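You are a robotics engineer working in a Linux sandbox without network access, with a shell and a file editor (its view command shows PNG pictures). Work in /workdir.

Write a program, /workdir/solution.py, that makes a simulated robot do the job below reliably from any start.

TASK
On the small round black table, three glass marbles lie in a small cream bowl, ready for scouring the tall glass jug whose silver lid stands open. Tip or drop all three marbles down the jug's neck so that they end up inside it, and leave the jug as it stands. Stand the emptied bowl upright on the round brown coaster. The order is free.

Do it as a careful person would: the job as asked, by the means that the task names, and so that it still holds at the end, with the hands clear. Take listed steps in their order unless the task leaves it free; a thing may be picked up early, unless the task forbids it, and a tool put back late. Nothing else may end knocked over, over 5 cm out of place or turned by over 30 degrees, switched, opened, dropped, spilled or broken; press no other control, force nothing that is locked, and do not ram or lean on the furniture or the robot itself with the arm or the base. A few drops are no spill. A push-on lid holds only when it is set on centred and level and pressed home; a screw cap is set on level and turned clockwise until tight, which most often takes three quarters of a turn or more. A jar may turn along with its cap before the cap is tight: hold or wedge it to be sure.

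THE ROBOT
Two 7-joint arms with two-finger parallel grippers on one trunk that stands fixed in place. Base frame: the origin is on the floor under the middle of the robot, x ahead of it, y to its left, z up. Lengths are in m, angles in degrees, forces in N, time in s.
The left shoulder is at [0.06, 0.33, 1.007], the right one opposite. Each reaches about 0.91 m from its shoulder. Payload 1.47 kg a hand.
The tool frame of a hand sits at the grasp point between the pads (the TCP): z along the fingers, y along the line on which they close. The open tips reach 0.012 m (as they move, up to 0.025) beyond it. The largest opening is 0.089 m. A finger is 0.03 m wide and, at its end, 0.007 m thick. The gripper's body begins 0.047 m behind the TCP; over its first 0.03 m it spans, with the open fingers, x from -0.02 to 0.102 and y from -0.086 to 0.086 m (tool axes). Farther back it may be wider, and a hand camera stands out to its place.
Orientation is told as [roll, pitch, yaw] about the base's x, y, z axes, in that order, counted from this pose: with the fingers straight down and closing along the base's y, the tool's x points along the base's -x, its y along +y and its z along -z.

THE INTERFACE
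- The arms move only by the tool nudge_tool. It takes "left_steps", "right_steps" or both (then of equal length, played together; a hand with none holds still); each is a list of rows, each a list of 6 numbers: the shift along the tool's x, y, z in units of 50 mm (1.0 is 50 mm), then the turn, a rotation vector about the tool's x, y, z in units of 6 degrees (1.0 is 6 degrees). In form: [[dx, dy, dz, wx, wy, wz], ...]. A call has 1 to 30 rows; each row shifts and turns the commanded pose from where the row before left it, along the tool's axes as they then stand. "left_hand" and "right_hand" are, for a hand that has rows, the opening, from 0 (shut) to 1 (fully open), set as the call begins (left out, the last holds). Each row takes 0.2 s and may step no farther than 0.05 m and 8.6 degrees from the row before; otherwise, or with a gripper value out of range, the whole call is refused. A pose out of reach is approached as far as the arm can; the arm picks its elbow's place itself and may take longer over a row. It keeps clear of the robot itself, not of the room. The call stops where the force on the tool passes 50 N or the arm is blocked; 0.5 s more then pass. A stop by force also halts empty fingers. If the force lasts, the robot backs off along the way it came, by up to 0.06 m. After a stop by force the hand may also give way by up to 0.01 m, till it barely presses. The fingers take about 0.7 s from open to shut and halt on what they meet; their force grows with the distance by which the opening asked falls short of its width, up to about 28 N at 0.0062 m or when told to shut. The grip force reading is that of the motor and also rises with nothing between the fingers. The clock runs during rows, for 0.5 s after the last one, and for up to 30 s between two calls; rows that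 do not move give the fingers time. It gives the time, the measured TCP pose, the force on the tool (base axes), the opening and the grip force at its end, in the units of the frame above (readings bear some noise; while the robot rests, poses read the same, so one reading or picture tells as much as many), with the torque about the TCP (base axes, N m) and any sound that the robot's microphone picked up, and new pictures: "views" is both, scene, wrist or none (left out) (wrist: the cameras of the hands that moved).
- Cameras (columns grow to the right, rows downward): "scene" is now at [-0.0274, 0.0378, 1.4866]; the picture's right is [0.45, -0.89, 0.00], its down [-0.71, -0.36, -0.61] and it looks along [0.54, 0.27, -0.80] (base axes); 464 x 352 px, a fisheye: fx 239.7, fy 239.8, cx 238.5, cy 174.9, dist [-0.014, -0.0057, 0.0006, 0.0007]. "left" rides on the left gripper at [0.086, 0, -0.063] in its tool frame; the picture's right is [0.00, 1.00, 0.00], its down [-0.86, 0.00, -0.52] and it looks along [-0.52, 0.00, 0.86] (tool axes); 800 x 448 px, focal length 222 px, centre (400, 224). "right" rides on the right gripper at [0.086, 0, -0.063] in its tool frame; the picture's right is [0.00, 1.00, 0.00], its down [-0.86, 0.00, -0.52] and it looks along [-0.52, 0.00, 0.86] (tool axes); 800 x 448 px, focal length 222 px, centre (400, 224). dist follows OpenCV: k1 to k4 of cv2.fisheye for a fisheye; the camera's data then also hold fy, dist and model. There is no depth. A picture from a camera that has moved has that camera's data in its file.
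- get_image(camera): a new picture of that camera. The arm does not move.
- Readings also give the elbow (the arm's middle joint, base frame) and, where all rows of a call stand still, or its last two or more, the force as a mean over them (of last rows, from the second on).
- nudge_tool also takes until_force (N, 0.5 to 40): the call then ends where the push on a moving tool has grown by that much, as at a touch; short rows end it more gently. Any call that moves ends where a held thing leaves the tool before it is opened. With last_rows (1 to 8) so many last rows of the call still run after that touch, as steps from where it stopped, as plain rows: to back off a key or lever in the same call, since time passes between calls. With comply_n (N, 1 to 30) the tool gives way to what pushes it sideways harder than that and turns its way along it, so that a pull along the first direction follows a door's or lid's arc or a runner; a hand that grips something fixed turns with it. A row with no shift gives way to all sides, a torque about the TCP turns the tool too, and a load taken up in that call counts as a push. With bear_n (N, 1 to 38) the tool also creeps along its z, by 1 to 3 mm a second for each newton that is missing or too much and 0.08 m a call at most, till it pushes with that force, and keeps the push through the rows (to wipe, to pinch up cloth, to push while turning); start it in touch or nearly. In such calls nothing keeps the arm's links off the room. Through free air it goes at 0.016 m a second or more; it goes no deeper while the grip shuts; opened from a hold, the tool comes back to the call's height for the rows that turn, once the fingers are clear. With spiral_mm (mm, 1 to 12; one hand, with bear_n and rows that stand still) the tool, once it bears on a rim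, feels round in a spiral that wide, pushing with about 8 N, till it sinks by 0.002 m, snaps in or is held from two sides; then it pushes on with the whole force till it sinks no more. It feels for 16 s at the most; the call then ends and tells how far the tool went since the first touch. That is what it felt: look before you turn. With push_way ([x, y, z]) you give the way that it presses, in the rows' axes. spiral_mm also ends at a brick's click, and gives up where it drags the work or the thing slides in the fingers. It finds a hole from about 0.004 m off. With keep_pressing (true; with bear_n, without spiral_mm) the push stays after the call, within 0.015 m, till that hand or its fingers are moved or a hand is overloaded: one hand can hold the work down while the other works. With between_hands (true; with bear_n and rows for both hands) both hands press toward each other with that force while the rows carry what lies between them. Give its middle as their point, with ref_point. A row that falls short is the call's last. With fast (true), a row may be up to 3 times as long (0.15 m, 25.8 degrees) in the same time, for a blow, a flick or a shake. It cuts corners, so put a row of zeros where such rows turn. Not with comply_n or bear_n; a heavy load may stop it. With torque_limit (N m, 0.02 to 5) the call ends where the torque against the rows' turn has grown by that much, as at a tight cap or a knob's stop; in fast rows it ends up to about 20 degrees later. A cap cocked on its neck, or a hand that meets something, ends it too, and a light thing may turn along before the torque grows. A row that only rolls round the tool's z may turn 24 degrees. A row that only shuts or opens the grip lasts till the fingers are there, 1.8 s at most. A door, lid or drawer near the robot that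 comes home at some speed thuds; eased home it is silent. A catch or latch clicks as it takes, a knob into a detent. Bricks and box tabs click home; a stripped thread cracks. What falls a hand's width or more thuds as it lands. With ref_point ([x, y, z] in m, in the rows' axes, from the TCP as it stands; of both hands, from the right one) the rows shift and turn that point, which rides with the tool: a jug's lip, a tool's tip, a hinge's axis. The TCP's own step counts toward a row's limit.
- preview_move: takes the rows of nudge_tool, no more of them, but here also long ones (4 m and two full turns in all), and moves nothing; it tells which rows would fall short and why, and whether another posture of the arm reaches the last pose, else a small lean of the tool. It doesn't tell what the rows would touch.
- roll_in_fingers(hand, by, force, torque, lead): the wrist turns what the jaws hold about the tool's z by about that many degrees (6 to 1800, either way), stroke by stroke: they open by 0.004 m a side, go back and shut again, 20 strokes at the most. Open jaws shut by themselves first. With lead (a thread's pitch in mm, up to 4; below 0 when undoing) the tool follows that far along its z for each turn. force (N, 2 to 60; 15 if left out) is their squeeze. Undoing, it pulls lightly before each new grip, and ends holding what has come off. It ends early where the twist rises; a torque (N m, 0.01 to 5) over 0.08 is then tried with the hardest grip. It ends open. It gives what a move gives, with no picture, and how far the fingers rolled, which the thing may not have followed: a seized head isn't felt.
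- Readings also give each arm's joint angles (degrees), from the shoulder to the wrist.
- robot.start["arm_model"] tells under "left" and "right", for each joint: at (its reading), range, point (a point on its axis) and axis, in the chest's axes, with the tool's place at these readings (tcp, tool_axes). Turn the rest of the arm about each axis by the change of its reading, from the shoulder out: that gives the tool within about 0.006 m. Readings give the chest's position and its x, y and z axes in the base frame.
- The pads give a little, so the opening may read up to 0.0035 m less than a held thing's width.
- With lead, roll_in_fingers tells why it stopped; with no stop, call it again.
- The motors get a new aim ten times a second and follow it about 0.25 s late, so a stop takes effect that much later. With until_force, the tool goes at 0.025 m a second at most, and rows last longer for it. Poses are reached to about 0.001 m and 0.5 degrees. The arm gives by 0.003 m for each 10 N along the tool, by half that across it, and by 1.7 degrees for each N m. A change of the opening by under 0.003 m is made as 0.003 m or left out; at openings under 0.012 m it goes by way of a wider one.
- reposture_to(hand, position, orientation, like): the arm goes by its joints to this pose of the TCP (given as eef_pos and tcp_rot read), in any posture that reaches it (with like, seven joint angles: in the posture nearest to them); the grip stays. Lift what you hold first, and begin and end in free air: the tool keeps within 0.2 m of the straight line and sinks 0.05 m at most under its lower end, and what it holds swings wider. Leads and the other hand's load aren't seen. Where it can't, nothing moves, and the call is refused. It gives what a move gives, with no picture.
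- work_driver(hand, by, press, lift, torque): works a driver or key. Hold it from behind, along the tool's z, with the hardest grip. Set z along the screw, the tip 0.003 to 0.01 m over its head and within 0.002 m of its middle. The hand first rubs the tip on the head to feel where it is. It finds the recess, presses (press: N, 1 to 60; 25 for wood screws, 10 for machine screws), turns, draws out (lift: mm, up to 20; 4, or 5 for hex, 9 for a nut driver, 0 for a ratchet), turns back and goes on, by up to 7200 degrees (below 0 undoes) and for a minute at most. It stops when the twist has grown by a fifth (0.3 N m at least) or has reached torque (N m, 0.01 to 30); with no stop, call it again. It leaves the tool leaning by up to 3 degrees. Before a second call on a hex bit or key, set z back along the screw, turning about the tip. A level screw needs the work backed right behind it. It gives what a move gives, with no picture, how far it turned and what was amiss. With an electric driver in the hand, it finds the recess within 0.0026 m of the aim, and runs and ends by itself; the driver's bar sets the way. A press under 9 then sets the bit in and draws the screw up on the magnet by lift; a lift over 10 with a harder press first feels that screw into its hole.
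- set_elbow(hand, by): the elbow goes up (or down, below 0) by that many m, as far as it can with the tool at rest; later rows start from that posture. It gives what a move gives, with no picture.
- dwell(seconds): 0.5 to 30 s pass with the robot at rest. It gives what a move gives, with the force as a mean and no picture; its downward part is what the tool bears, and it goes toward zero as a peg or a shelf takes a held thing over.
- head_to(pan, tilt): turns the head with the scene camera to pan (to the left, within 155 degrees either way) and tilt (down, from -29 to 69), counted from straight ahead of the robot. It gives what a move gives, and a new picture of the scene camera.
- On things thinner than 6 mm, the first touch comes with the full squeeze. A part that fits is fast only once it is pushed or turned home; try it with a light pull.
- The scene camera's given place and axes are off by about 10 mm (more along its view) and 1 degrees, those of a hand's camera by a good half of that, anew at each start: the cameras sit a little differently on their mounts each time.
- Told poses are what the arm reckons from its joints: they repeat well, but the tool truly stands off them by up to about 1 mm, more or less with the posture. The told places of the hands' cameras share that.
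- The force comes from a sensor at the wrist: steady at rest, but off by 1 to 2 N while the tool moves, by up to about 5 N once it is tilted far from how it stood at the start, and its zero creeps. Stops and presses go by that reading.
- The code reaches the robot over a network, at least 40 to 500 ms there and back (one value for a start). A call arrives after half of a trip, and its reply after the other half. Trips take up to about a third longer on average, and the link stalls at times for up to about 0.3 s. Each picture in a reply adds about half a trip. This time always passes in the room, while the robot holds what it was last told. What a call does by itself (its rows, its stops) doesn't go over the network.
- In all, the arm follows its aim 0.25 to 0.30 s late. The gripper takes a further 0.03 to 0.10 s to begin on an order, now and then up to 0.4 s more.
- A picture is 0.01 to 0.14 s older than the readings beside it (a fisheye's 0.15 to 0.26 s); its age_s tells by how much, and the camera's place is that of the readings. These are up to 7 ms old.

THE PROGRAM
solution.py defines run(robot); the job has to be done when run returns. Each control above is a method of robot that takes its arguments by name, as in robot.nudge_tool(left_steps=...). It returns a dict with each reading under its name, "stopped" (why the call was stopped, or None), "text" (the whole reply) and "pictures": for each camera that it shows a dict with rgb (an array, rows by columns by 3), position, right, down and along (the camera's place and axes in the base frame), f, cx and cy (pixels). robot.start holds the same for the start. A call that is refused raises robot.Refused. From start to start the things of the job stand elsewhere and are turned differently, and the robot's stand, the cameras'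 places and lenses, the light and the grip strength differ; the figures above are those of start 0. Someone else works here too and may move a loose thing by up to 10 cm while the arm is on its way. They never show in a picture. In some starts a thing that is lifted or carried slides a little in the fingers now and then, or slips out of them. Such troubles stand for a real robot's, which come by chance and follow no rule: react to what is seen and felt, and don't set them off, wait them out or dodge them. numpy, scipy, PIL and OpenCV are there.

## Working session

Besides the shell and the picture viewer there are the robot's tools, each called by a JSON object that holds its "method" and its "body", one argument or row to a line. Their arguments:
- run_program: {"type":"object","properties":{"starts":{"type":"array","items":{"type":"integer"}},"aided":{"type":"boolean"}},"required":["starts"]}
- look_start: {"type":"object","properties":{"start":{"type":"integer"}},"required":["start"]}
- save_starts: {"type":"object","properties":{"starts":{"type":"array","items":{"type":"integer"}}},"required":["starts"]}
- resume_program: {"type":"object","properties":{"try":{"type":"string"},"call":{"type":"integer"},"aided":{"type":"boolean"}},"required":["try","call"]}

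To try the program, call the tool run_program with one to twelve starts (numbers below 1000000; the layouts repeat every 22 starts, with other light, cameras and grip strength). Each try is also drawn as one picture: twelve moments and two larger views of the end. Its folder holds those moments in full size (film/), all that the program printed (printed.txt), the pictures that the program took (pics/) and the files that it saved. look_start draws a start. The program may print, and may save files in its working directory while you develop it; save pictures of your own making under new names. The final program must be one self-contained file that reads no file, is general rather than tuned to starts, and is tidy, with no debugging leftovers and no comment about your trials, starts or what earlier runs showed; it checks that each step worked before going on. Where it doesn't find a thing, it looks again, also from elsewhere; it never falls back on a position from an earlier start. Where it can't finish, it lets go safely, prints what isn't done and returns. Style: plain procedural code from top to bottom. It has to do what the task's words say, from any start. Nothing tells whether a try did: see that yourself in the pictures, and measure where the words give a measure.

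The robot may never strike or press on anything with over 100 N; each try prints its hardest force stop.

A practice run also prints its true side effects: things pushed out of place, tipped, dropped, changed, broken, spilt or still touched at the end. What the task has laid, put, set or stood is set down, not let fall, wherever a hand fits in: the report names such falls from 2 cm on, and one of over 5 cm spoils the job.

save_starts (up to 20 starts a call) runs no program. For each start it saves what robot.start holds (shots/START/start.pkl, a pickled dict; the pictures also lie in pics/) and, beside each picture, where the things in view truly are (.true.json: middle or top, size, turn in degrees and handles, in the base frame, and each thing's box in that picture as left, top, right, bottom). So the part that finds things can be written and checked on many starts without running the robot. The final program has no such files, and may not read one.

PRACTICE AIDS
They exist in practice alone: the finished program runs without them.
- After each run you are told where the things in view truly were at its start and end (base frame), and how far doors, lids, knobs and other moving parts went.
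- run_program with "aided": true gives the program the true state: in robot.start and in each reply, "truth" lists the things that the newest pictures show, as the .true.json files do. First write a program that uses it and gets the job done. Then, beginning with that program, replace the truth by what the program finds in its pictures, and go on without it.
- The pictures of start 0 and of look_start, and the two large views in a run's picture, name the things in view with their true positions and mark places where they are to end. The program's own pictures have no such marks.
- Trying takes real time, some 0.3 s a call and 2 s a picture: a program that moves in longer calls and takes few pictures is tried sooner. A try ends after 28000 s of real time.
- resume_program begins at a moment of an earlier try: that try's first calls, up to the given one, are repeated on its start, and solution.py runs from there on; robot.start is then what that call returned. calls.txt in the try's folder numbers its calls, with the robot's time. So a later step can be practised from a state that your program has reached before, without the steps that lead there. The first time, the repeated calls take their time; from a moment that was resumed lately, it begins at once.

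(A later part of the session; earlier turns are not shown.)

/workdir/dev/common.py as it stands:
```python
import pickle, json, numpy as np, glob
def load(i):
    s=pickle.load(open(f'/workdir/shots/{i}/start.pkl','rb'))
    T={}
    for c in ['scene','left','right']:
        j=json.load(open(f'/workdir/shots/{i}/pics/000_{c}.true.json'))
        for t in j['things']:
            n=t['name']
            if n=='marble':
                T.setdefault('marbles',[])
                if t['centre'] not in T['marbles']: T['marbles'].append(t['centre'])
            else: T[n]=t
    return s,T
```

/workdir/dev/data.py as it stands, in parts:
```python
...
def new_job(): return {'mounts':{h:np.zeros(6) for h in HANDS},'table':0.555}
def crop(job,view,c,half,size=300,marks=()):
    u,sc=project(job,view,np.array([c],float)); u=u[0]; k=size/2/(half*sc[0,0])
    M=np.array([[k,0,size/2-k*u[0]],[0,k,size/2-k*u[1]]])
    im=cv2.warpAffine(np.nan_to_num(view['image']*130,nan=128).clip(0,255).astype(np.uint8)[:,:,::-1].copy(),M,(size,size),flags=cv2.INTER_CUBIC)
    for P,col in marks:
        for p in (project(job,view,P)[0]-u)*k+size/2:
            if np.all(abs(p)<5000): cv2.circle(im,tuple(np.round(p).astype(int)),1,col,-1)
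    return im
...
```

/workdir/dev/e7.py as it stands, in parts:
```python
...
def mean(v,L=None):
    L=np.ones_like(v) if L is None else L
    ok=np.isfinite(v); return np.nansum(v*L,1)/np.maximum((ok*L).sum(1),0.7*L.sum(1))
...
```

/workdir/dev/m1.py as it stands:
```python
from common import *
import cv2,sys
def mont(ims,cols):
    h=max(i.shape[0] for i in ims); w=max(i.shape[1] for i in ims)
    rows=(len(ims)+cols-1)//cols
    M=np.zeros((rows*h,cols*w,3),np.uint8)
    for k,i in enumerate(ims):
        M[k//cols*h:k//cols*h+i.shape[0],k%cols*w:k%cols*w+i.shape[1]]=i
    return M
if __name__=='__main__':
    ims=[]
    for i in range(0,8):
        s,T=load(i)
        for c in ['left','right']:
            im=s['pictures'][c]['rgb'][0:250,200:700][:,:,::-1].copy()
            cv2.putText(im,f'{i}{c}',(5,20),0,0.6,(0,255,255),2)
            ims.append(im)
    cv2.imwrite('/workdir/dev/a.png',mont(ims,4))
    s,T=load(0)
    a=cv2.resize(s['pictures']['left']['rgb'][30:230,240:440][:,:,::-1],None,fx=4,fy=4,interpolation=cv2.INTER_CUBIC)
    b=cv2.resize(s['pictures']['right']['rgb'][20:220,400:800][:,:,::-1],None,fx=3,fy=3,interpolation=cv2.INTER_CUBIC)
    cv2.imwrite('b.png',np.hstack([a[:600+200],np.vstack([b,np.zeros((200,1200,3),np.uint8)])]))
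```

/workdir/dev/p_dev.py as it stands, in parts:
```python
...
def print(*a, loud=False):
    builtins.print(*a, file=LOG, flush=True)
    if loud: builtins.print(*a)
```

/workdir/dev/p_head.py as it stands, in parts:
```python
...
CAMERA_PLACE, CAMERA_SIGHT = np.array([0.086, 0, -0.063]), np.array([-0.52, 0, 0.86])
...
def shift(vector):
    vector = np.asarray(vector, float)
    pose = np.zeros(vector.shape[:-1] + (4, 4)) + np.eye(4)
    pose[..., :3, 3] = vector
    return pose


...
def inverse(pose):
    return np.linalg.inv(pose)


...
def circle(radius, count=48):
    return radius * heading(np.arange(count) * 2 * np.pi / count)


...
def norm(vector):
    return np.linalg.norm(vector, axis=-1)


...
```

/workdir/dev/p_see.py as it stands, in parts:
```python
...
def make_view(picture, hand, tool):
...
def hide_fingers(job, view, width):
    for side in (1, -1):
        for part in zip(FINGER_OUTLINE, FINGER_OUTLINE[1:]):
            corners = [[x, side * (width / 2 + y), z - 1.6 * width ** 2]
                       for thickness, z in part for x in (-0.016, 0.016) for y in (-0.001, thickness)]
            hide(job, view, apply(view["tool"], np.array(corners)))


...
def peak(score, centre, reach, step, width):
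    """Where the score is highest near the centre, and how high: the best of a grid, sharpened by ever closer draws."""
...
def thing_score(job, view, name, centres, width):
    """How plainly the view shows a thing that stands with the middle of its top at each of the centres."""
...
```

{"method": "run_program", "body": {
  "starts": [132,133,134,135,136,137,138,139,140,141,142]
}}

```text
start 132: the program ran to its end; ended at 130 s after 72 calls; force stops 0; side effects: none; picture: runs/013_start132/film.png
truly, at the start (base frame, m): marble middle [0.438, -0.032, 0.57], turned -43.0 degrees; claret jug middle [0.386, 0.177, 0.705], turned 135.0 degrees; marble middle [0.431, -0.006, 0.57], turned -43.0 degrees; marble middle [0.412, -0.026, 0.57], turned -43.0 degrees; small cream bowl middle [0.427, -0.021, 0.576], turned -43.0 degrees; leather coaster middle [0.578, 0.071, 0.558], turned 52.0 degrees; claret jug lid middle [0.36, 0.203, 0.891], turned to 100.0 degrees (shut 0.0, open 100.0)
truly, at the end (base frame, m): marble middle [0.394, 0.146, 0.573], turned 62.0 degrees; claret jug middle [0.386, 0.177, 0.705], turned 135.0 degrees; marble middle [0.397, 0.168, 0.573], turned 75.0 degrees; marble middle [0.414, 0.182, 0.573], turned -88.0 degrees; small cream bowl middle [0.578, 0.07, 0.582], turned -57.0 degrees; leather coaster middle [0.578, 0.071, 0.558], turned 52.0 degrees; claret jug lid middle [0.36, 0.203, 0.891], turned to 100.0 degrees (shut 0.0, open 100.0)
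truly, parts that move: claret jug lid turns from 0 (shut) to 100 (open) degrees: 100 at the start, 100 to 100 on the way, 100 at the end
Done: the marbles are in the jug and the bowl stands on the coaster.

start 133: the program ran to its end; ended at 123 s after 72 calls; force stops 0; side effects: none; picture: runs/013_start133/film.png
truly, at the start (base frame, m): marble middle [0.398, -0.054, 0.57], turned -48.0 degrees; claret jug middle [0.338, 0.135, 0.705], turned -147.0 degrees; marble middle [0.393, -0.028, 0.57], turned -48.0 degrees; marble middle [0.372, -0.046, 0.57], turned -48.0 degrees; small cream bowl middle [0.388, -0.043, 0.576], turned -48.0 degrees; leather coaster middle [0.525, 0.054, 0.558], turned -45.0 degrees; claret jug lid middle [0.307, 0.114, 0.891], turned to 100.0 degrees (shut 0.0, open 100.0)
truly, at the end (base frame, m): claret jug middle [0.339, 0.135, 0.705], turned -147.0 degrees; marble middle [0.337, 0.184, 0.573], turned -141.0 degrees; marble middle [0.312, 0.133, 0.573], turned -17.0 degrees; small cream bowl middle [0.526, 0.054, 0.582], turned -14.0 degrees; leather coaster middle [0.525, 0.054, 0.558], turned -45.0 degrees; claret jug lid middle [0.307, 0.114, 0.891], turned to 100.0 degrees (shut 0.0, open 100.0)
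truly, parts that move: claret jug lid turns from 0 (shut) to 100 (open) degrees: 100 at the start, 100 to 100 on the way, 100 at the end
Done: the marbles are in the jug and the bowl stands on the coaster.

start 134: the program ran to its end; ended at 121 s after 72 calls; force stops 0; side effects: none; picture: runs/013_start134/film.png
truly, at the start (base frame, m): marble middle [0.48, -0.085, 0.57], turned -85.0 degrees; claret jug middle [0.608, 0.103, 0.705], turned 91.0 degrees; marble middle [0.492, -0.061, 0.57], turned -85.0 degrees; marble middle [0.464, -0.063, 0.57], turned -85.0 degrees; small cream bowl middle [0.479, -0.07, 0.576], turned -85.0 degrees; leather coaster middle [0.66, -0.072, 0.558], turned -118.0 degrees; claret jug lid middle [0.607, 0.14, 0.891], turned to 100.0 degrees (shut 0.0, open 100.0)
truly, at the end (base frame, m): marble middle [0.585, 0.076, 0.573], turned -135.0 degrees; claret jug middle [0.608, 0.103, 0.705], turned 91.0 degrees; marble middle [0.607, 0.099, 0.573], turned -112.0 degrees; marble middle [0.636, 0.067, 0.573], turned -71.0 degrees; small cream bowl middle [0.659, -0.073, 0.582], turned -26.0 degrees; leather coaster middle [0.66, -0.072, 0.558], turned -118.0 degrees; claret jug lid middle [0.607, 0.141, 0.891], turned to 100.0 degrees (shut 0.0, open 100.0)
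truly, parts that move: claret jug lid turns from 0 (shut) to 100 (open) degrees: 100 at the start, 100 to 100 on the way, 100 at the end
Done: the marbles are in the jug and the bowl stands on the coaster.

start 135: the program ran to its end; ended at 119 s after 74 calls; force stops 0; side effects: none; picture: runs/013_start135/film.png
truly, at the start (base frame, m): marble middle [0.447, -0.102, 0.57], turned -48.0 degrees; claret jug middle [0.471, 0.116, 0.705], turned 43.0 degrees; marble middle [0.442, -0.076, 0.57], turned -48.0 degrees; marble middle [0.421, -0.095, 0.57], turned -48.0 degrees; small cream bowl middle [0.437, -0.091, 0.576], turned -48.0 degrees; leather coaster middle [0.533, -0.03, 0.558], turned 125.0 degrees; claret jug lid middle [0.498, 0.141, 0.891], turned to 100.0 degrees (shut 0.0, open 100.0)
truly, at the end (base frame, m): marble middle [0.454, 0.099, 0.573], turned -6.0 degrees; claret jug middle [0.471, 0.116, 0.705], turned 43.0 degrees; marble middle [0.492, 0.145, 0.573], turned 47.0 degrees; small cream bowl middle [0.532, -0.032, 0.582], turned -47.0 degrees; leather coaster middle [0.533, -0.03, 0.558], turned 125.0 degrees; claret jug lid middle [0.498, 0.141, 0.891], turned to 100.0 degrees (shut 0.0, open 100.0)
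truly, parts that move: claret jug lid turns from 0 (shut) to 100 (open) degrees: 100 at the start, 100 to 100 on the way, 100 at the end
Done: the marbles are in the jug and the bowl stands on the coaster.

start 136: the program ran to its end; ended at 133 s after 72 calls; force stops 0; side effects: none; picture: runs/013_start136/film.png
truly, at the start (base frame, m): marble middle [0.514, 0.01, 0.57], turned -45.0 degrees; claret jug middle [0.478, 0.227, 0.705], turned 48.0 degrees; marble middle [0.507, 0.036, 0.57], turned -45.0 degrees; marble middle [0.488, 0.016, 0.57], turned -45.0 degrees; small cream bowl middle [0.503, 0.021, 0.576], turned -45.0 degrees; leather coaster middle [0.655, 0.125, 0.558], turned -19.0 degrees; claret jug lid middle [0.503, 0.255, 0.891], turned to 100.0 degrees (shut 0.0, open 100.0)
truly, at the end (base frame, m): marble middle [0.481, 0.225, 0.573], turned -128.0 degrees; claret jug middle [0.478, 0.227, 0.705], turned 48.0 degrees; marble middle [0.439, 0.226, 0.573], turned 45.0 degrees; small cream bowl middle [0.656, 0.122, 0.582], turned -45.0 degrees; leather coaster middle [0.655, 0.125, 0.558], turned -19.0 degrees; claret jug lid middle [0.503, 0.255, 0.891], turned to 100.0 degrees (shut 0.0, open 100.0)
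truly, parts that move: claret jug lid turns from 0 (shut) to 100 (open) degrees: 100 at the start, 100 to 100 on the way, 100 at the end
Done: the marbles are in the jug and the bowl stands on the coaster.

start 137: the program ran to its end; ended at 136 s after 72 calls; force stops 0; side effects: none; picture: runs/013_start137/film.png
truly, at the start (base frame, m): marble middle [0.411, -0.073, 0.57], turned -48.0 degrees; claret jug middle [0.334, 0.107, 0.705], turned 139.0 degrees; marble middle [0.406, -0.046, 0.57], turned -48.0 degrees; marble middle [0.385, -0.065, 0.57], turned -48.0 degrees; small cream bowl middle [0.401, -0.062, 0.576], turned -48.0 degrees; leather coaster middle [0.513, 0.018, 0.558], turned 71.0 degrees; claret jug lid middle [0.306, 0.131, 0.891], turned to 100.0 degrees (shut 0.0, open 100.0)
truly, at the end (base frame, m): marble middle [0.354, 0.125, 0.573], turned -70.0 degrees; claret jug middle [0.334, 0.107, 0.705], turned 139.0 degrees; marble middle [0.372, 0.111, 0.573], turned 134.0 degrees; marble middle [0.346, 0.099, 0.573], turned -172.0 degrees; small cream bowl middle [0.514, 0.018, 0.582], turned -52.0 degrees; leather coaster middle [0.513, 0.018, 0.558], turned 71.0 degrees; claret jug lid middle [0.306, 0.131, 0.891], turned to 100.0 degrees (shut 0.0, open 100.0)
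truly, parts that move: claret jug lid turns from 0 (shut) to 100 (open) degrees: 100 at the start, 100 to 100 on the way, 100 at the end
Done: the marbles are in the jug and the bowl stands on the coaster.

start 138: the program ran to its end; ended at 144 s after 86 calls; force stops 0; side effects: none; picture: runs/013_start138/film.png
truly, at the start (base frame, m): marble middle [0.489, -0.098, 0.57], turned -39.0 degrees; claret jug middle [0.419, 0.099, 0.705], turned 64.0 degrees; marble middle [0.48, -0.072, 0.57], turned -39.0 degrees; marble middle [0.463, -0.094, 0.57], turned -39.0 degrees; small cream bowl middle [0.478, -0.088, 0.576], turned -39.0 degrees; leather coaster middle [0.611, 0.017, 0.558], turned -12.0 degrees; claret jug lid middle [0.436, 0.132, 0.891], turned to 100.0 degrees (shut 0.0, open 100.0)
truly, at the end (base frame, m): marble middle [0.378, 0.116, 0.573], turned 75.0 degrees; claret jug middle [0.42, 0.099, 0.705], turned 64.0 degrees; marble middle [0.437, 0.087, 0.573], turned 100.0 degrees; marble middle [0.402, 0.094, 0.573], turned -94.0 degrees; small cream bowl middle [0.611, 0.016, 0.582], turned -33.0 degrees; leather coaster middle [0.611, 0.017, 0.558], turned -12.0 degrees; claret jug lid middle [0.436, 0.132, 0.891], turned to 100.0 degrees (shut 0.0, open 100.0)
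truly, parts that move: claret jug lid turns from 0 (shut) to 100 (open) degrees: 100 at the start, 100 to 100 on the way, 100 at the end
Done: the marbles are in the jug and the bowl stands on the coaster.

start 139: the program ran to its end; ended at 125 s after 72 calls; force stops 0; side effects: none; picture: runs/013_start139/film.png
truly, at the start (base frame, m): marble middle [0.476, 0.108, 0.57], turned 141.0 degrees; claret jug middle [0.485, -0.087, 0.705], turned -127.0 degrees; marble middle [0.485, 0.083, 0.57], turned 141.0 degrees; marble middle [0.503, 0.105, 0.57], turned 141.0 degrees; small cream bowl middle [0.488, 0.099, 0.576], turned 141.0 degrees; leather coaster middle [0.345, -0.029, 0.558], turned -161.0 degrees; claret jug lid middle [0.462, -0.117, 0.891], turned to 100.0 degrees (shut 0.0, open 100.0)
truly, at the end (base frame, m): marble middle [0.527, -0.086, 0.573], turned 89.0 degrees; claret jug middle [0.485, -0.087, 0.705], turned -127.0 degrees; marble middle [0.501, -0.054, 0.573], turned -22.0 degrees; marble middle [0.497, -0.095, 0.573], turned -16.0 degrees; small cream bowl middle [0.346, -0.027, 0.582], turned -143.0 degrees; leather coaster middle [0.345, -0.029, 0.558], turned -161.0 degrees; claret jug lid middle [0.462, -0.117, 0.891], turned to 100.0 degrees (shut 0.0, open 100.0)
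truly, parts that move: claret jug lid turns from 0 (shut) to 100 (open) degrees: 100 at the start, 100 to 100 on the way, 100 at the end
Done: the marbles are in the jug and the bowl stands on the coaster.

start 140: the program ran to its end; ended at 141 s after 83 calls; force stops 0; side effects: none; picture: runs/013_start140/film.png
truly, at the start (base frame, m): marble middle [0.481, -0.111, 0.57], turned -45.0 degrees; claret jug middle [0.466, 0.088, 0.705], turned 46.0 degrees; marble middle [0.475, -0.085, 0.57], turned -45.0 degrees; marble middle [0.455, -0.105, 0.57], turned -45.0 degrees; small cream bowl middle [0.471, -0.101, 0.576], turned -45.0 degrees; leather coaster middle [0.632, -0.042, 0.558], turned -153.0 degrees; claret jug lid middle [0.492, 0.114, 0.891], turned to 100.0 degrees (shut 0.0, open 100.0)
truly, at the end (base frame, m): marble middle [0.47, 0.104, 0.573], turned 26.0 degrees; claret jug middle [0.466, 0.088, 0.705], turned 46.0 degrees; marble middle [0.411, 0.097, 0.573], turned -154.0 degrees; small cream bowl middle [0.632, -0.043, 0.582], turned -33.0 degrees; leather coaster middle [0.632, -0.042, 0.558], turned -153.0 degrees; claret jug lid middle [0.492, 0.115, 0.891], turned to 100.0 degrees (shut 0.0, open 100.0)
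truly, parts that move: claret jug lid turns from 0 (shut) to 100 (open) degrees: 100 at the start, 100 to 100 on the way, 100 at the end
Done: the marbles are in the jug and the bowl stands on the coaster.

start 141: the program ran to its end; ended at 350 s after 164 calls; force stops 0; side effects: claret jug tipped; claret jug was pushed out of place; claret jug lid was changed; claret jug was dropped, not set down; picture: runs/013_start141/film.png
truly, at the start (base frame, m): marble middle [0.548, -0.19, 0.57], turned -49.0 degrees; claret jug middle [0.532, -0.003, 0.705], turned -49.0 degrees; marble middle [0.544, -0.163, 0.57], turned -49.0 degrees; marble middle [0.522, -0.182, 0.57], turned -49.0 degrees; small cream bowl middle [0.538, -0.179, 0.576], turned -49.0 degrees; leather coaster middle [0.723, -0.118, 0.558], turned 126.0 degrees; claret jug lid middle [0.556, -0.031, 0.891], turned to 100.0 degrees (shut 0.0, open 100.0)
truly, at the end (base frame, m): marble middle [0.548, -0.19, 0.57], turned -49.0 degrees; claret jug middle [0.593, 0.207, 0.044], turned 4.0 degrees; marble middle [0.543, -0.164, 0.57], turned -49.0 degrees; marble middle [0.522, -0.182, 0.57], turned -49.0 degrees; small cream bowl middle [0.538, -0.179, 0.576], turned -49.0 degrees; leather coaster middle [0.722, -0.118, 0.558], turned 126.0 degrees
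truly, parts that move: claret jug lid turns from 0 (shut) to 100 (open) degrees: 100 at the start, -0 to 100 on the way, -0 at the end
Setback: the mouth wasn't seen clearly.
Setback: the mouth wasn't seen clearly.
Setback: the mouth wasn't seen clearly.
Setback: the mouth wasn't seen clearly.
Setback: the mouth wasn't seen clearly.
Setback: the mouth wasn't seen clearly.
Setback: the mouth wasn't seen clearly.
Setback: the mouth wasn't seen clearly.
Not done: 3 of the marbles haven't been seen in the jug.
Not done: the bowl doesn't stand on the coaster.

start 142: the program ran to its end; ended at 135 s after 72 calls; force stops 0; side effects: none; picture: runs/013_start142/film.png
truly, at the start (base frame, m): marble middle [0.485, -0.127, 0.57], turned -46.0 degrees; claret jug middle [0.439, 0.079, 0.705], turned -25.0 degrees; marble middle [0.479, -0.101, 0.57], turned -46.0 degrees; marble middle [0.459, -0.12, 0.57], turned -46.0 degrees; small cream bowl middle [0.474, -0.116, 0.576], turned -46.0 degrees; leather coaster middle [0.58, -0.01, 0.558], turned -133.0 degrees; claret jug lid middle [0.473, 0.064, 0.891], turned to 100.0 degrees (shut 0.0, open 100.0)
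truly, at the end (base frame, m): marble middle [0.414, 0.086, 0.573], turned -176.0 degrees; claret jug middle [0.439, 0.079, 0.705], turned -25.0 degrees; marble middle [0.447, 0.067, 0.573], turned -50.0 degrees; marble middle [0.415, 0.134, 0.573], turned 17.0 degrees; small cream bowl middle [0.581, -0.013, 0.582], turned -67.0 degrees; leather coaster middle [0.58, -0.01, 0.558], turned -133.0 degrees; claret jug lid middle [0.473, 0.064, 0.891], turned to 100.0 degrees (shut 0.0, open 100.0)
truly, parts that move: claret jug lid turns from 0 (shut) to 100 (open) degrees: 100 at the start, 100 to 100 on the way, 100 at the end
Done: the marbles are in the jug and the bowl stands on the coaster.
```

View /workdir/runs/013_start141/film.png

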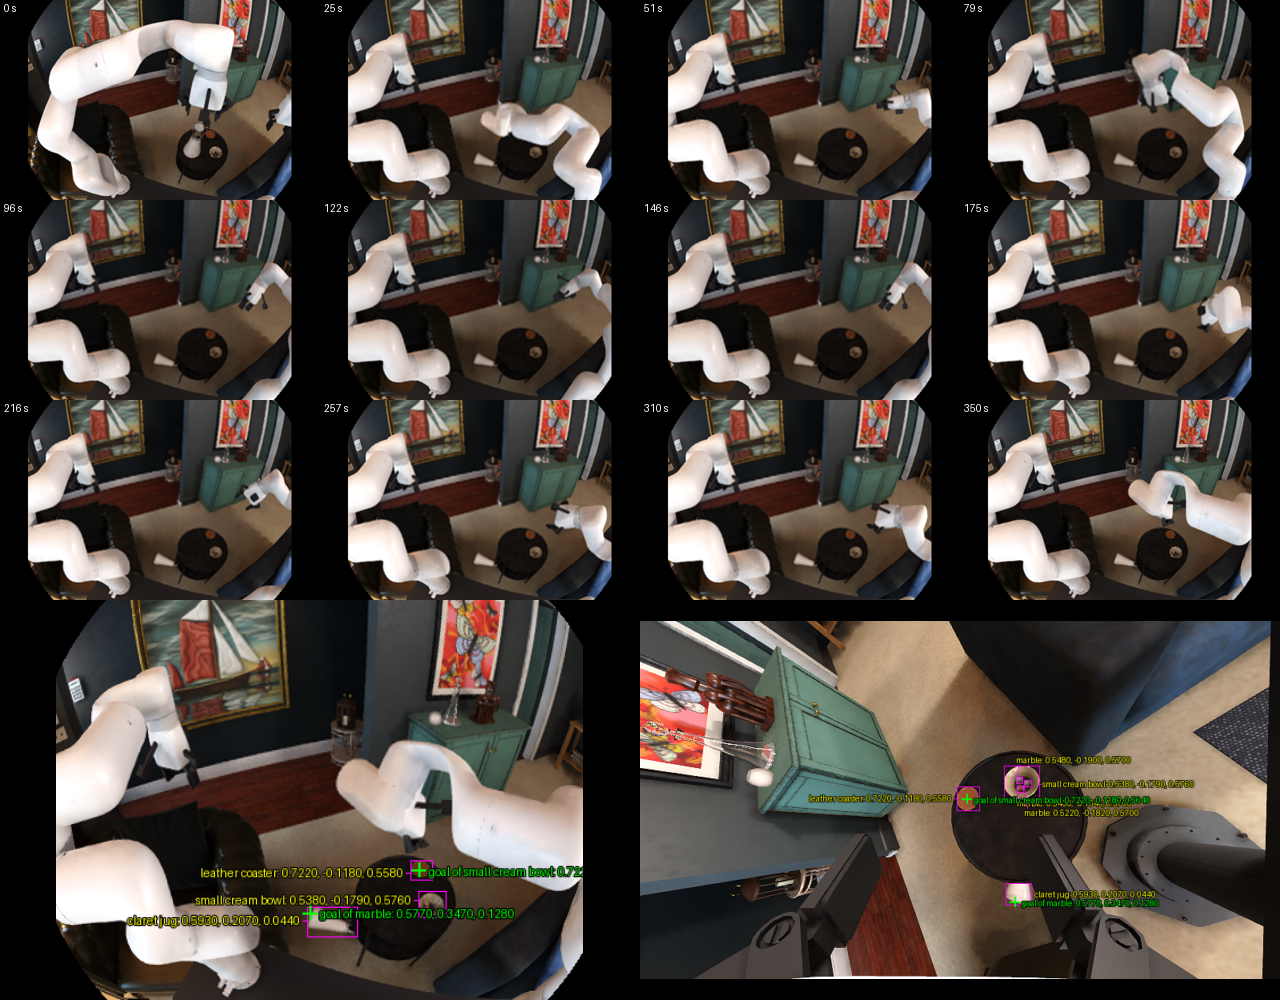

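```bash
cd /workdir/runs/013_start141 && head -30 calls.txt | cut -c1-260; ls pics | grep png | head -20 | tr '\n' ' '; for f in pics/000_left.json pics/000_right.json pics/003_left.json pics/004_right.json; do cut -c1-120 $f; echo; done
```

```text
1 0.9 s nudge_tool
2 2.0 s nudge_tool
3 2.3 s get_image
4 2.8 s get_image
5 10.0 s reposture_to
6 11.7 s nudge_tool
7 14.6 s reposture_to
8 14.9 s get_image
9 17.1 s reposture_to
10 17.4 s get_image
11 20.4 s reposture_to
12 20.7 s get_image
13 25.4 s reposture_to
14 25.7 s get_image
15 28.2 s reposture_to
16 28.6 s get_image
17 36.5 s nudge_tool
18 37.5 s reposture_to
19 39.2 s nudge_tool
20 45.1 s reposture_to
21 45.4 s get_image
22 48.3 s reposture_to
23 48.5 s get_image
24 51.1 s reposture_to
25 51.4 s get_image
26 53.8 s reposture_to
27 54.1 s get_image
28 58.4 s reposture_to
29 58.7 s get_image
30 61.4 s reposture_to
000_left.png 000_right.png 000_scene.png 003_left.png 004_right.png 009_right.png 012_right.png 014_right.png 017_right.png 019_right.png 026_right.png 028_right.png 031_right.png 033_right.png 036_right.png 038_right.png 045_right.png 047_right.png 050_right.png 052_right.png {"position": [0.2333, 0.0211, 1.2376], "right": [0.0004, 1.0, -0.0012], "down": [0.8561, 0.0003, 0.5168], "along": [0.51

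{"position": [0.2622, -0.3046, 1.2225], "right": [-0.0008, 1.0, -0.0013], "down": [0.8556, 0.0013, 0.5177], "along": [0.

{"position": [0.2333, 0.0211, 1.2376], "right": [0.0003, 1.0, -0.0012], "down": [0.8561, 0.0004, 0.5168], "along": [0.51

{"position": [0.2622, -0.3045, 1.2225], "right": [-0.0009, 1.0, -0.0013], "down": [0.8556, 0.0014, 0.5177], "along": [0.
```

```bash
cd /workdir/dev && python - <<'EOF'
import cv2,json
from m1 import mont
d='/workdir/runs/013_start141/pics/'
ims=[]
for n in ['003_left','004_right','009_right','012_right','014_right','017_right']:
    im=cv2.imread(d+n+'.png'); j=json.load(open(d+n+'.json')); print(n,j['position'],j['along'],j['right'])
    cv2.putText(im,n,(5,20),0,0.7,(0,255,255),2); ims.append(cv2.resize(im,(600,336)))
cv2.imwrite('a.png',mont(ims,3))
EOF
for s in 132 133 134 135 136 137 138 139 140 141 142; do echo $s $(sed -n 4,5p ../runs/013_start$s/calls.txt); done
```

```text
003_left [0.2333, 0.0211, 1.2376] [0.5168, -0.0013, -0.8561] [0.0003, 1.0, -0.0012]
004_right [0.2622, -0.3045, 1.2225] [0.5177, -0.0007, -0.8556] [-0.0009, 1.0, -0.0013]
009_right [0.5858, -0.1098, 0.9451] [-0.1167, 0.1006, -0.9881] [0.6448, 0.7643, 0.0017]
012_right [0.3836, 0.0491, 0.897] [0.5202, -0.4014, -0.7539] [-0.0026, 0.8819, -0.4713]
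014_right [0.6068, -0.217, 0.9321] [-0.1825, 0.453, -0.8726] [0.5664, -0.6771, -0.4699]
017_right [0.5576, 0.0551, 0.9327] [-0.0101, -0.4878, -0.8729] [-0.3013, -0.8309, 0.4678]
132 4 2.1 s get_image 5 9.3 s reposture_to
133 4 1.9 s get_image 5 9.0 s reposture_to
134 4 1.9 s get_image 5 9.0 s reposture_to
135 4 1.8 s get_image 5 8.8 s reposture_to
136 4 2.6 s get_image 5 9.9 s reposture_to
137 4 2.6 s get_image 5 9.8 s reposture_to
138 4 1.8 s get_image 5 8.7 s reposture_to
139 4 2.0 s get_image 5 9.2 s reposture_to
140 4 1.9 s get_image 5 9.1 s reposture_to
141 4 2.8 s get_image 5 10.0 s reposture_to
142 4 2.4 s get_image 5 9.7 s reposture_to
```

View /workdir/dev/a.png

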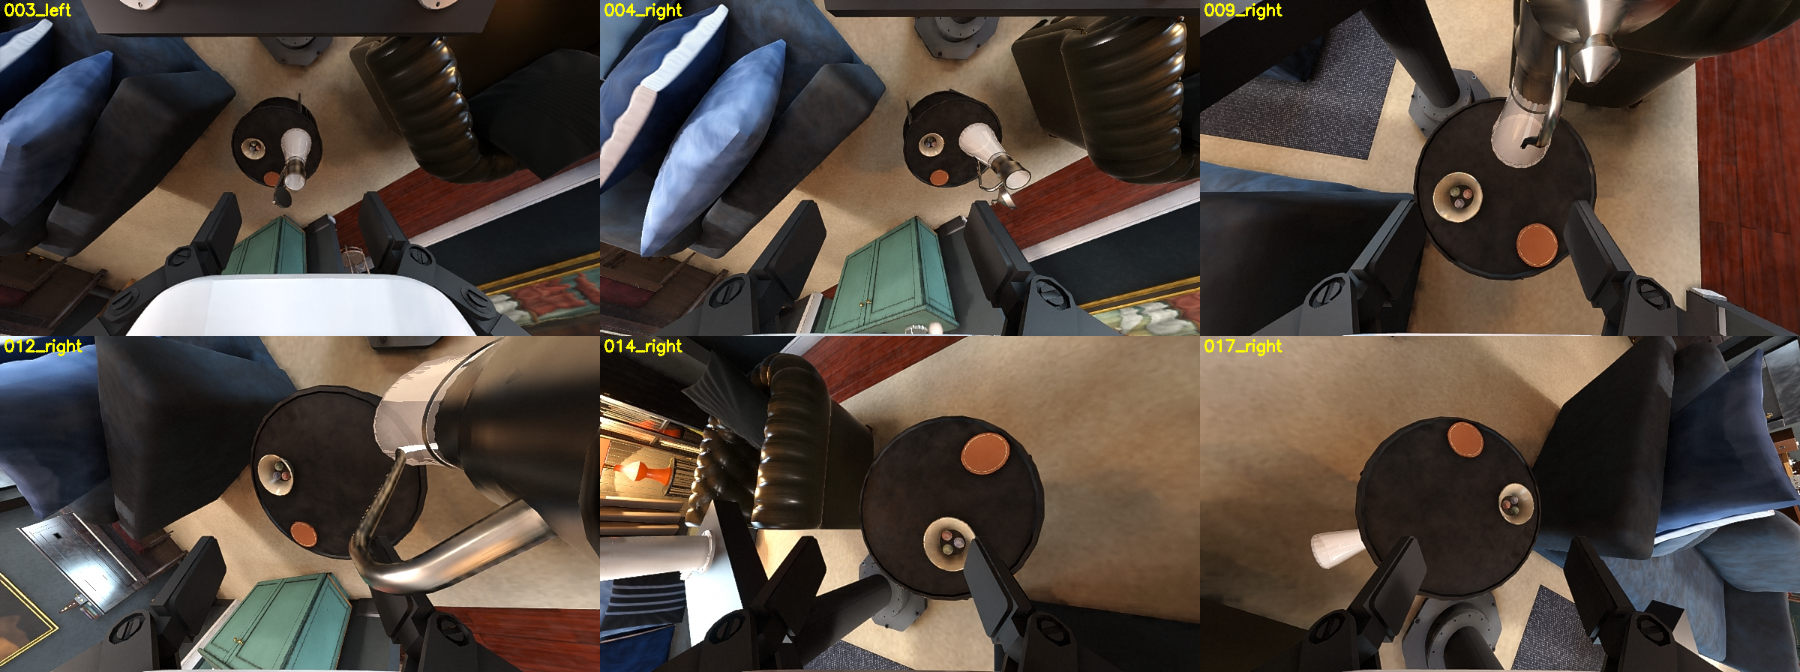

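{"method": "save_starts", "body": {
  "starts": [141]
}}

```text
shots/141: start.pkl, pics/000_scene.true.json, pics/000_right.true.json, pics/000_left.true.json
```

```bash
cd /workdir/dev && cat common.py | head -30; cat > e18.py <<'EOF'
from data import *
import json
from PIL import Image
def pic(d,n):
    j=json.load(open(f'{d}/pics/{n}.json')); j['rgb']=np.array(Image.open(f'{d}/pics/{n}.png').convert('RGB')); return j
def view_of(job,d,n,width=0.0889):
    p=pic(d,n); hand=n.split('_')[1]
    told=shift(p['position']); told[:3,:3]=np.column_stack([p['right'],p['down'],p['along']])
    cam=shift(CAMERA_PLACE); s=CAMERA_SIGHT/norm(CAMERA_SIGHT); cam[:3,:3]=np.column_stack([Y,np.cross(s,Y),s])
    v=make_view(p,hand,told@inverse(cam)); hide_fingers(job,v,width); return v
if __name__=='__main__':
    d='/workdir/runs/013_start141'; job=new_job()
    V=[view_of(job,d,n) for n in('003_left','004_right')]
    def score(c,w): return np.mean([thing_score(job,v,'table',c,w) for v in V],0)
    c,s=peak(score,np.array([0.55,0,0.6]),[0.35,0.5,0.2],[0.02]*3,0.016); print(c,s)
    c2,s2=peak(score,np.array([0.575,-0.085,0.575]),[0.04,0.04,0.04],[0.02]*3,0.016); print(c2,s2)
    for z in np.arange(0.36,0.8,0.03):
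        c3,s3=peak(score,np.array([0.575,-0.085,z]),[0.2,0.2,0],[0.01,0.01,1e-5],0.016); print(c3.round(3),'%.2f'%s3)
    ims=[crop(job,v,c2,0.4,700,[(c+circle(0.2),(0,0,255)),(c2+circle(0.2),(0,255,0))]) for v in V]
    cv2.imwrite('a.png',mont(ims,2))
EOF
python e18.py
```

```text
import pickle, json, numpy as np, glob
def load(i):
    s=pickle.load(open(f'/workdir/shots/{i}/start.pkl','rb'))
    T={}
    for c in ['scene','left','right']:
        j=json.load(open(f'/workdir/shots/{i}/pics/000_{c}.true.json'))
        for t in j['things']:
            n=t['name']
            if n=='marble':
                T.setdefault('marbles',[])
                if t['centre'] not in T['marbles']: T['marbles'].append(t['centre'])
            else: T[n]=t
    return s,T
[ 0.55471963 -0.08475533  0.36980182] 0.2897507150967916
[ 0.5590889  -0.08600839  0.58602687] 0.29155296087265015
[ 0.556 -0.084  0.36 ] 0.28
[ 0.553 -0.085  0.39 ] 0.29
[ 0.545 -0.088  0.42 ] 0.23
[ 0.541 -0.089  0.45 ] 0.21
[ 0.537 -0.092  0.48 ] 0.21
[ 0.525 -0.091  0.51 ] 0.19
[ 0.592 -0.084  0.54 ] 0.20
[ 0.561 -0.077  0.57 ] 0.27
[ 0.549 -0.092  0.6  ] 0.26
[ 0.525 -0.092  0.63 ] 0.21
[ 0.508 -0.095  0.66 ] 0.20
[ 0.486 -0.098  0.69 ] 0.23
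[ 0.502 -0.01   0.72 ] 0.14
[ 0.48  -0.104  0.75 ] 0.12
[ 0.509 -0.207  0.78 ] 0.11
```

View /workdir/dev/a.png

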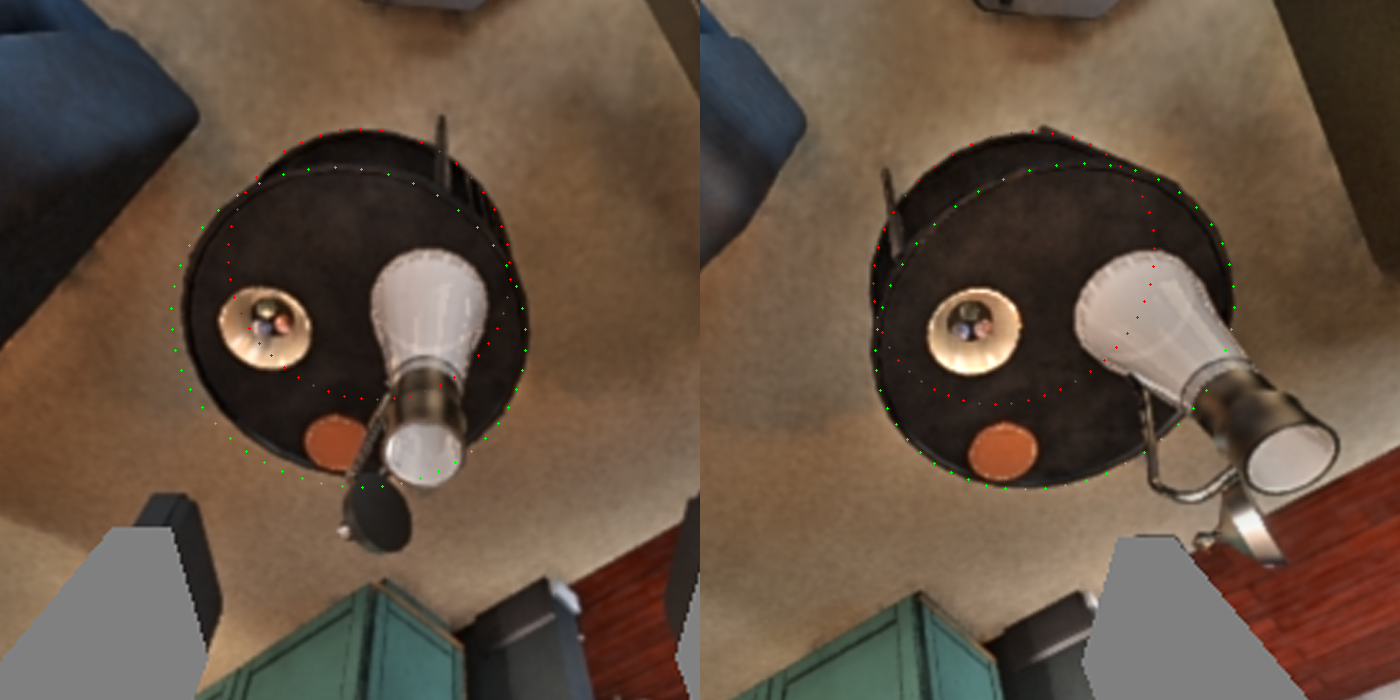

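{"method": "save_starts", "body": {
  "starts": [1000,1001,1002,1003,1004,1005,1006,1007,1008,1009,1010,1011,1012,1013,1014,1015,1016,1017,1018,1019]
}}

```text
shots/1000: start.pkl, pics/000_scene.true.json, pics/000_right.true.json, pics/000_left.true.json
shots/1001: start.pkl, pics/000_scene.true.json, pics/000_right.true.json, pics/000_left.true.json
shots/1002: start.pkl, pics/000_scene.true.json, pics/000_right.true.json, pics/000_left.true.json
shots/1003: start.pkl, pics/000_scene.true.json, pics/000_right.true.json, pics/000_left.true.json
shots/1004: start.pkl, pics/000_scene.true.json, pics/000_right.true.json, pics/000_left.true.json
shots/1005: start.pkl, pics/000_scene.true.json, pics/000_right.true.json, pics/000_left.true.json
shots/1006: start.pkl, pics/000_scene.true.json, pics/000_right.true.json, pics/000_left.true.json
shots/1007: start.pkl, pics/000_scene.true.json, pics/000_right.true.json, pics/000_left.true.json
shots/1008: start.pkl, pics/000_scene.true.json, pics/000_right.true.json, pics/000_left.true.json
shots/1009: start.pkl, pics/000_scene.true.json, pics/000_right.true.json, pics/000_left.true.json
shots/1010: start.pkl, pics/000_scene.true.json, pics/000_right.true.json, pics/000_left.true.json
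shots/1011: start.pkl, pics/000_scene.true.json, pics/000_right.true.json, pics/000_left.true.json
shots/1012: start.pkl, pics/000_scene.true.json, pics/000_right.true.json, pics/000_left.true.json
shots/1013: start.pkl, pics/000_scene.true.json, pics/000_right.true.json, pics/000_left.true.json
shots/1014: start.pkl, pics/000_scene.true.json, pics/000_right.true.json, pics/000_left.true.json
shots/1015: start.pkl, pics/000_scene.true.json, pics/000_right.true.json, pics/000_left.true.json
shots/1016: start.pkl, pics/000_scene.true.json, pics/000_right.true.json, pics/000_left.true.json
shots/1017: start.pkl, pics/000_scene.true.json, pics/000_right.true.json, pics/000_left.true.json
shots/1018: start.pkl, pics/000_scene.true.json, pics/000_right.true.json, pics/000_left.true.json
shots/1019: start.pkl, pics/000_scene.true.json, pics/000_right.true.json, pics/000_left.true.json
```

{"method": "save_starts", "body": {
  "starts": [1020,1021,1022,1023,1024,1025,1026,1027,1028,1029,1030,1031,1032,1033,1034,1035,1036,1037,1038,1039]
}}

```text
shots/1020: start.pkl, pics/000_scene.true.json, pics/000_right.true.json, pics/000_left.true.json
shots/1021: start.pkl, pics/000_scene.true.json, pics/000_right.true.json, pics/000_left.true.json
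shots/1022: start.pkl, pics/000_scene.true.json, pics/000_right.true.json, pics/000_left.true.json
shots/1023: start.pkl, pics/000_scene.true.json, pics/000_right.true.json, pics/000_left.true.json
shots/1024: start.pkl, pics/000_scene.true.json, pics/000_right.true.json, pics/000_left.true.json
shots/1025: start.pkl, pics/000_scene.true.json, pics/000_right.true.json, pics/000_left.true.json
shots/1026: start.pkl, pics/000_scene.true.json, pics/000_right.true.json, pics/000_left.true.json
shots/1027: start.pkl, pics/000_scene.true.json, pics/000_right.true.json, pics/000_left.true.json
shots/1028: start.pkl, pics/000_scene.true.json, pics/000_right.true.json, pics/000_left.true.json
shots/1029: start.pkl, pics/000_scene.true.json, pics/000_right.true.json, pics/000_left.true.json
shots/1030: start.pkl, pics/000_scene.true.json, pics/000_right.true.json, pics/000_left.true.json
shots/1031: start.pkl, pics/000_scene.true.json, pics/000_right.true.json, pics/000_left.true.json
shots/1032: start.pkl, pics/000_scene.true.json, pics/000_right.true.json, pics/000_left.true.json
shots/1033: start.pkl, pics/000_scene.true.json, pics/000_right.true.json, pics/000_left.true.json
shots/1034: start.pkl, pics/000_scene.true.json, pics/000_right.true.json, pics/000_left.true.json
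shots/1035: start.pkl, pics/000_scene.true.json, pics/000_right.true.json, pics/000_left.true.json
shots/1036: start.pkl, pics/000_scene.true.json, pics/000_right.true.json, pics/000_left.true.json
shots/1037: start.pkl, pics/000_scene.true.json, pics/000_right.true.json, pics/000_left.true.json
shots/1038: start.pkl, pics/000_scene.true.json, pics/000_right.true.json, pics/000_left.true.json
shots/1039: start.pkl, pics/000_scene.true.json, pics/000_right.true.json, pics/000_left.true.json
```

{"method": "save_starts", "body": {
  "starts": [1040,1041,1042,1043,1044,1045,1046,1047,1048,1049,1050,1051,1052,1053,1054,1055,1056,1057,1058,1059]
}}

```text
shots/1040: start.pkl, pics/000_scene.true.json, pics/000_right.true.json, pics/000_left.true.json
shots/1041: start.pkl, pics/000_scene.true.json, pics/000_right.true.json, pics/000_left.true.json
shots/1042: start.pkl, pics/000_scene.true.json, pics/000_right.true.json, pics/000_left.true.json
shots/1043: start.pkl, pics/000_scene.true.json, pics/000_right.true.json, pics/000_left.true.json
shots/1044: start.pkl, pics/000_scene.true.json, pics/000_right.true.json, pics/000_left.true.json
shots/1045: start.pkl, pics/000_scene.true.json, pics/000_right.true.json, pics/000_left.true.json
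shots/1046: start.pkl, pics/000_scene.true.json, pics/000_right.true.json, pics/000_left.true.json
shots/1047: start.pkl, pics/000_scene.true.json, pics/000_right.true.json, pics/000_left.true.json
shots/1048: start.pkl, pics/000_scene.true.json, pics/000_right.true.json, pics/000_left.true.json
shots/1049: start.pkl, pics/000_scene.true.json, pics/000_right.true.json, pics/000_left.true.json
shots/1050: start.pkl, pics/000_scene.true.json, pics/000_right.true.json, pics/000_left.true.json
shots/1051: start.pkl, pics/000_scene.true.json, pics/000_right.true.json, pics/000_left.true.json
shots/1052: start.pkl, pics/000_scene.true.json, pics/000_right.true.json, pics/000_left.true.json
shots/1053: start.pkl, pics/000_scene.true.json, pics/000_right.true.json, pics/000_left.true.json
shots/1054: start.pkl, pics/000_scene.true.json, pics/000_right.true.json, pics/000_left.true.json
shots/1055: start.pkl, pics/000_scene.true.json, pics/000_right.true.json, pics/000_left.true.json
shots/1056: start.pkl, pics/000_scene.true.json, pics/000_right.true.json, pics/000_left.true.json
shots/1057: start.pkl, pics/000_scene.true.json, pics/000_right.true.json, pics/000_left.true.json
shots/1058: start.pkl, pics/000_scene.true.json, pics/000_right.true.json, pics/000_left.true.json
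shots/1059: start.pkl, pics/000_scene.true.json, pics/000_right.true.json, pics/000_left.true.json
```

{"method": "save_starts", "body": {
  "starts": [1060,1061,1062,1063,1064,1065,1066,1067,1068,1069,1070,1071,1072,1073,1074,1075,1076,1077,1078,1079]
}}

```text
shots/1060: start.pkl, pics/000_scene.true.json, pics/000_right.true.json, pics/000_left.true.json
shots/1061: start.pkl, pics/000_scene.true.json, pics/000_right.true.json, pics/000_left.true.json
shots/1062: start.pkl, pics/000_scene.true.json, pics/000_right.true.json, pics/000_left.true.json
shots/1063: start.pkl, pics/000_scene.true.json, pics/000_right.true.json, pics/000_left.true.json
shots/1064: start.pkl, pics/000_scene.true.json, pics/000_right.true.json, pics/000_left.true.json
shots/1065: start.pkl, pics/000_scene.true.json, pics/000_right.true.json, pics/000_left.true.json
shots/1066: start.pkl, pics/000_scene.true.json, pics/000_right.true.json, pics/000_left.true.json
shots/1067: start.pkl, pics/000_scene.true.json, pics/000_right.true.json, pics/000_left.true.json
shots/1068: start.pkl, pics/000_scene.true.json, pics/000_right.true.json, pics/000_left.true.json
shots/1069: start.pkl, pics/000_scene.true.json, pics/000_right.true.json, pics/000_left.true.json
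shots/1070: start.pkl, pics/000_scene.true.json, pics/000_right.true.json, pics/000_left.true.json
shots/1071: start.pkl, pics/000_scene.true.json, pics/000_right.true.json, pics/000_left.true.json
shots/1072: start.pkl, pics/000_scene.true.json, pics/000_right.true.json, pics/000_left.true.json
shots/1073: start.pkl, pics/000_scene.true.json, pics/000_right.true.json, pics/000_left.true.json
shots/1074: start.pkl, pics/000_scene.true.json, pics/000_right.true.json, pics/000_left.true.json
shots/1075: start.pkl, pics/000_scene.true.json, pics/000_right.true.json, pics/000_left.true.json
shots/1076: start.pkl, pics/000_scene.true.json, pics/000_right.true.json, pics/000_left.true.json
shots/1077: start.pkl, pics/000_scene.true.json, pics/000_right.true.json, pics/000_left.true.json
shots/1078: start.pkl, pics/000_scene.true.json, pics/000_right.true.json, pics/000_left.true.json
shots/1079: start.pkl, pics/000_scene.true.json, pics/000_right.true.json, pics/000_left.true.json
```

{"method": "save_starts", "body": {
  "starts": [1080,1081,1082,1083,1084,1085,1086,1087,1088,1089,1090,1091,1092,1093,1094,1095,1096,1097,1098,1099]
}}

```text
shots/1080: start.pkl, pics/000_scene.true.json, pics/000_right.true.json, pics/000_left.true.json
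shots/1081: start.pkl, pics/000_scene.true.json, pics/000_right.true.json, pics/000_left.true.json
shots/1082: start.pkl, pics/000_scene.true.json, pics/000_right.true.json, pics/000_left.true.json
shots/1083: start.pkl, pics/000_scene.true.json, pics/000_right.true.json, pics/000_left.true.json
shots/1084: start.pkl, pics/000_scene.true.json, pics/000_right.true.json, pics/000_left.true.json
shots/1085: start.pkl, pics/000_scene.true.json, pics/000_right.true.json, pics/000_left.true.json
shots/1086: start.pkl, pics/000_scene.true.json, pics/000_right.true.json, pics/000_left.true.json
shots/1087: start.pkl, pics/000_scene.true.json, pics/000_right.true.json, pics/000_left.true.json
shots/1088: start.pkl, pics/000_scene.true.json, pics/000_right.true.json, pics/000_left.true.json
shots/1089: start.pkl, pics/000_scene.true.json, pics/000_right.true.json, pics/000_left.true.json
shots/1090: start.pkl, pics/000_scene.true.json, pics/000_right.true.json, pics/000_left.true.json
shots/1091: start.pkl, pics/000_scene.true.json, pics/000_right.true.json, pics/000_left.true.json
shots/1092: start.pkl, pics/000_scene.true.json, pics/000_right.true.json, pics/000_left.true.json
shots/1093: start.pkl, pics/000_scene.true.json, pics/000_right.true.json, pics/000_left.true.json
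shots/1094: start.pkl, pics/000_scene.true.json, pics/000_right.true.json, pics/000_left.true.json
shots/1095: start.pkl, pics/000_scene.true.json, pics/000_right.true.json, pics/000_left.true.json
shots/1096: start.pkl, pics/000_scene.true.json, pics/000_right.true.json, pics/000_left.true.json
shots/1097: start.pkl, pics/000_scene.true.json, pics/000_right.true.json, pics/000_left.true.json
shots/1098: start.pkl, pics/000_scene.true.json, pics/000_right.true.json, pics/000_left.true.json
shots/1099: start.pkl, pics/000_scene.true.json, pics/000_right.true.json, pics/000_left.true.json
```

```bash
cd /workdir && ls shots | sort -n | tr '\n' ' '; nproc; cat shots/141/pics/000_left.true.json | head -c 900
```

```text
0 1 2 3 4 5 6 7 8 9 10 11 12 13 14 15 16 17 18 19 20 21 22 23 24 25 26 27 28 29 30 31 32 33 34 35 36 37 38 39 141 1000 1001 1002 1003 1004 1005 1006 1007 1008 1009 1010 1011 1012 1013 1014 1015 1016 1017 1018 1019 1020 1021 1022 1023 1024 1025 1026 1027 1028 1029 1030 1031 1032 1033 1034 1035 1036 1037 1038 1039 1040 1041 1042 1043 1044 1045 1046 1047 1048 1049 1050 1051 1052 1053 1054 1055 1056 1057 1058 1059 1060 1061 1062 1063 1064 1065 1066 1067 1068 1069 1070 1071 1072 1073 1074 1075 1076 1077 1078 1079 1080 1081 1082 1083 1084 1085 1086 1087 1088 1089 1090 1091 1092 1093 1094 1095 1096 1097 1098 1099 2
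{"time_s": 0.0, "things": [{"name": "marble", "centre": [0.548, -0.19, 0.57], "size": [0.02, 0.02, 0.02], "yaw": -49.0, "tilt": 0, "foot_top_z": [0.56, 0.58]}, {"name": "claret jug", "centre": [0.532, -0.003, 0.705], "size": [0.159, 0.132, 0.3], "yaw": -49.0, "tilt": 0, "foot_top_z": [0.555, 0.855], "box": [366, 171, 415, 254]}, {"name": "marble", "centre": [0.544, -0.163, 0.57], "size": [0.02, 0.02, 0.02], "yaw": -49.0, "tilt": 0, "foot_top_z": [0.56, 0.58]}, {"name": "marble", "centre": [0.522, -0.182, 0.57], "size": [0.02, 0.02, 0.02], "yaw": -49.0, "tilt": 0, "foot_top_z": [0.56, 0.58]}, {"name": "small cream bowl", "centre": [0.538, -0.179, 0.576], "size": [0.1, 0.098, 0.042], "yaw": -49.0, "tilt": 0, "foot_top_z": [0.555, 0.597], "box": [322, 184, 353, 213]}, {"name": "leather coaster", "centre": [0.723, -0.118, 0.558], "size": [0.088, 0.088, 0.006], "yaw": 126.0, "tilt": 0, "foot_
```

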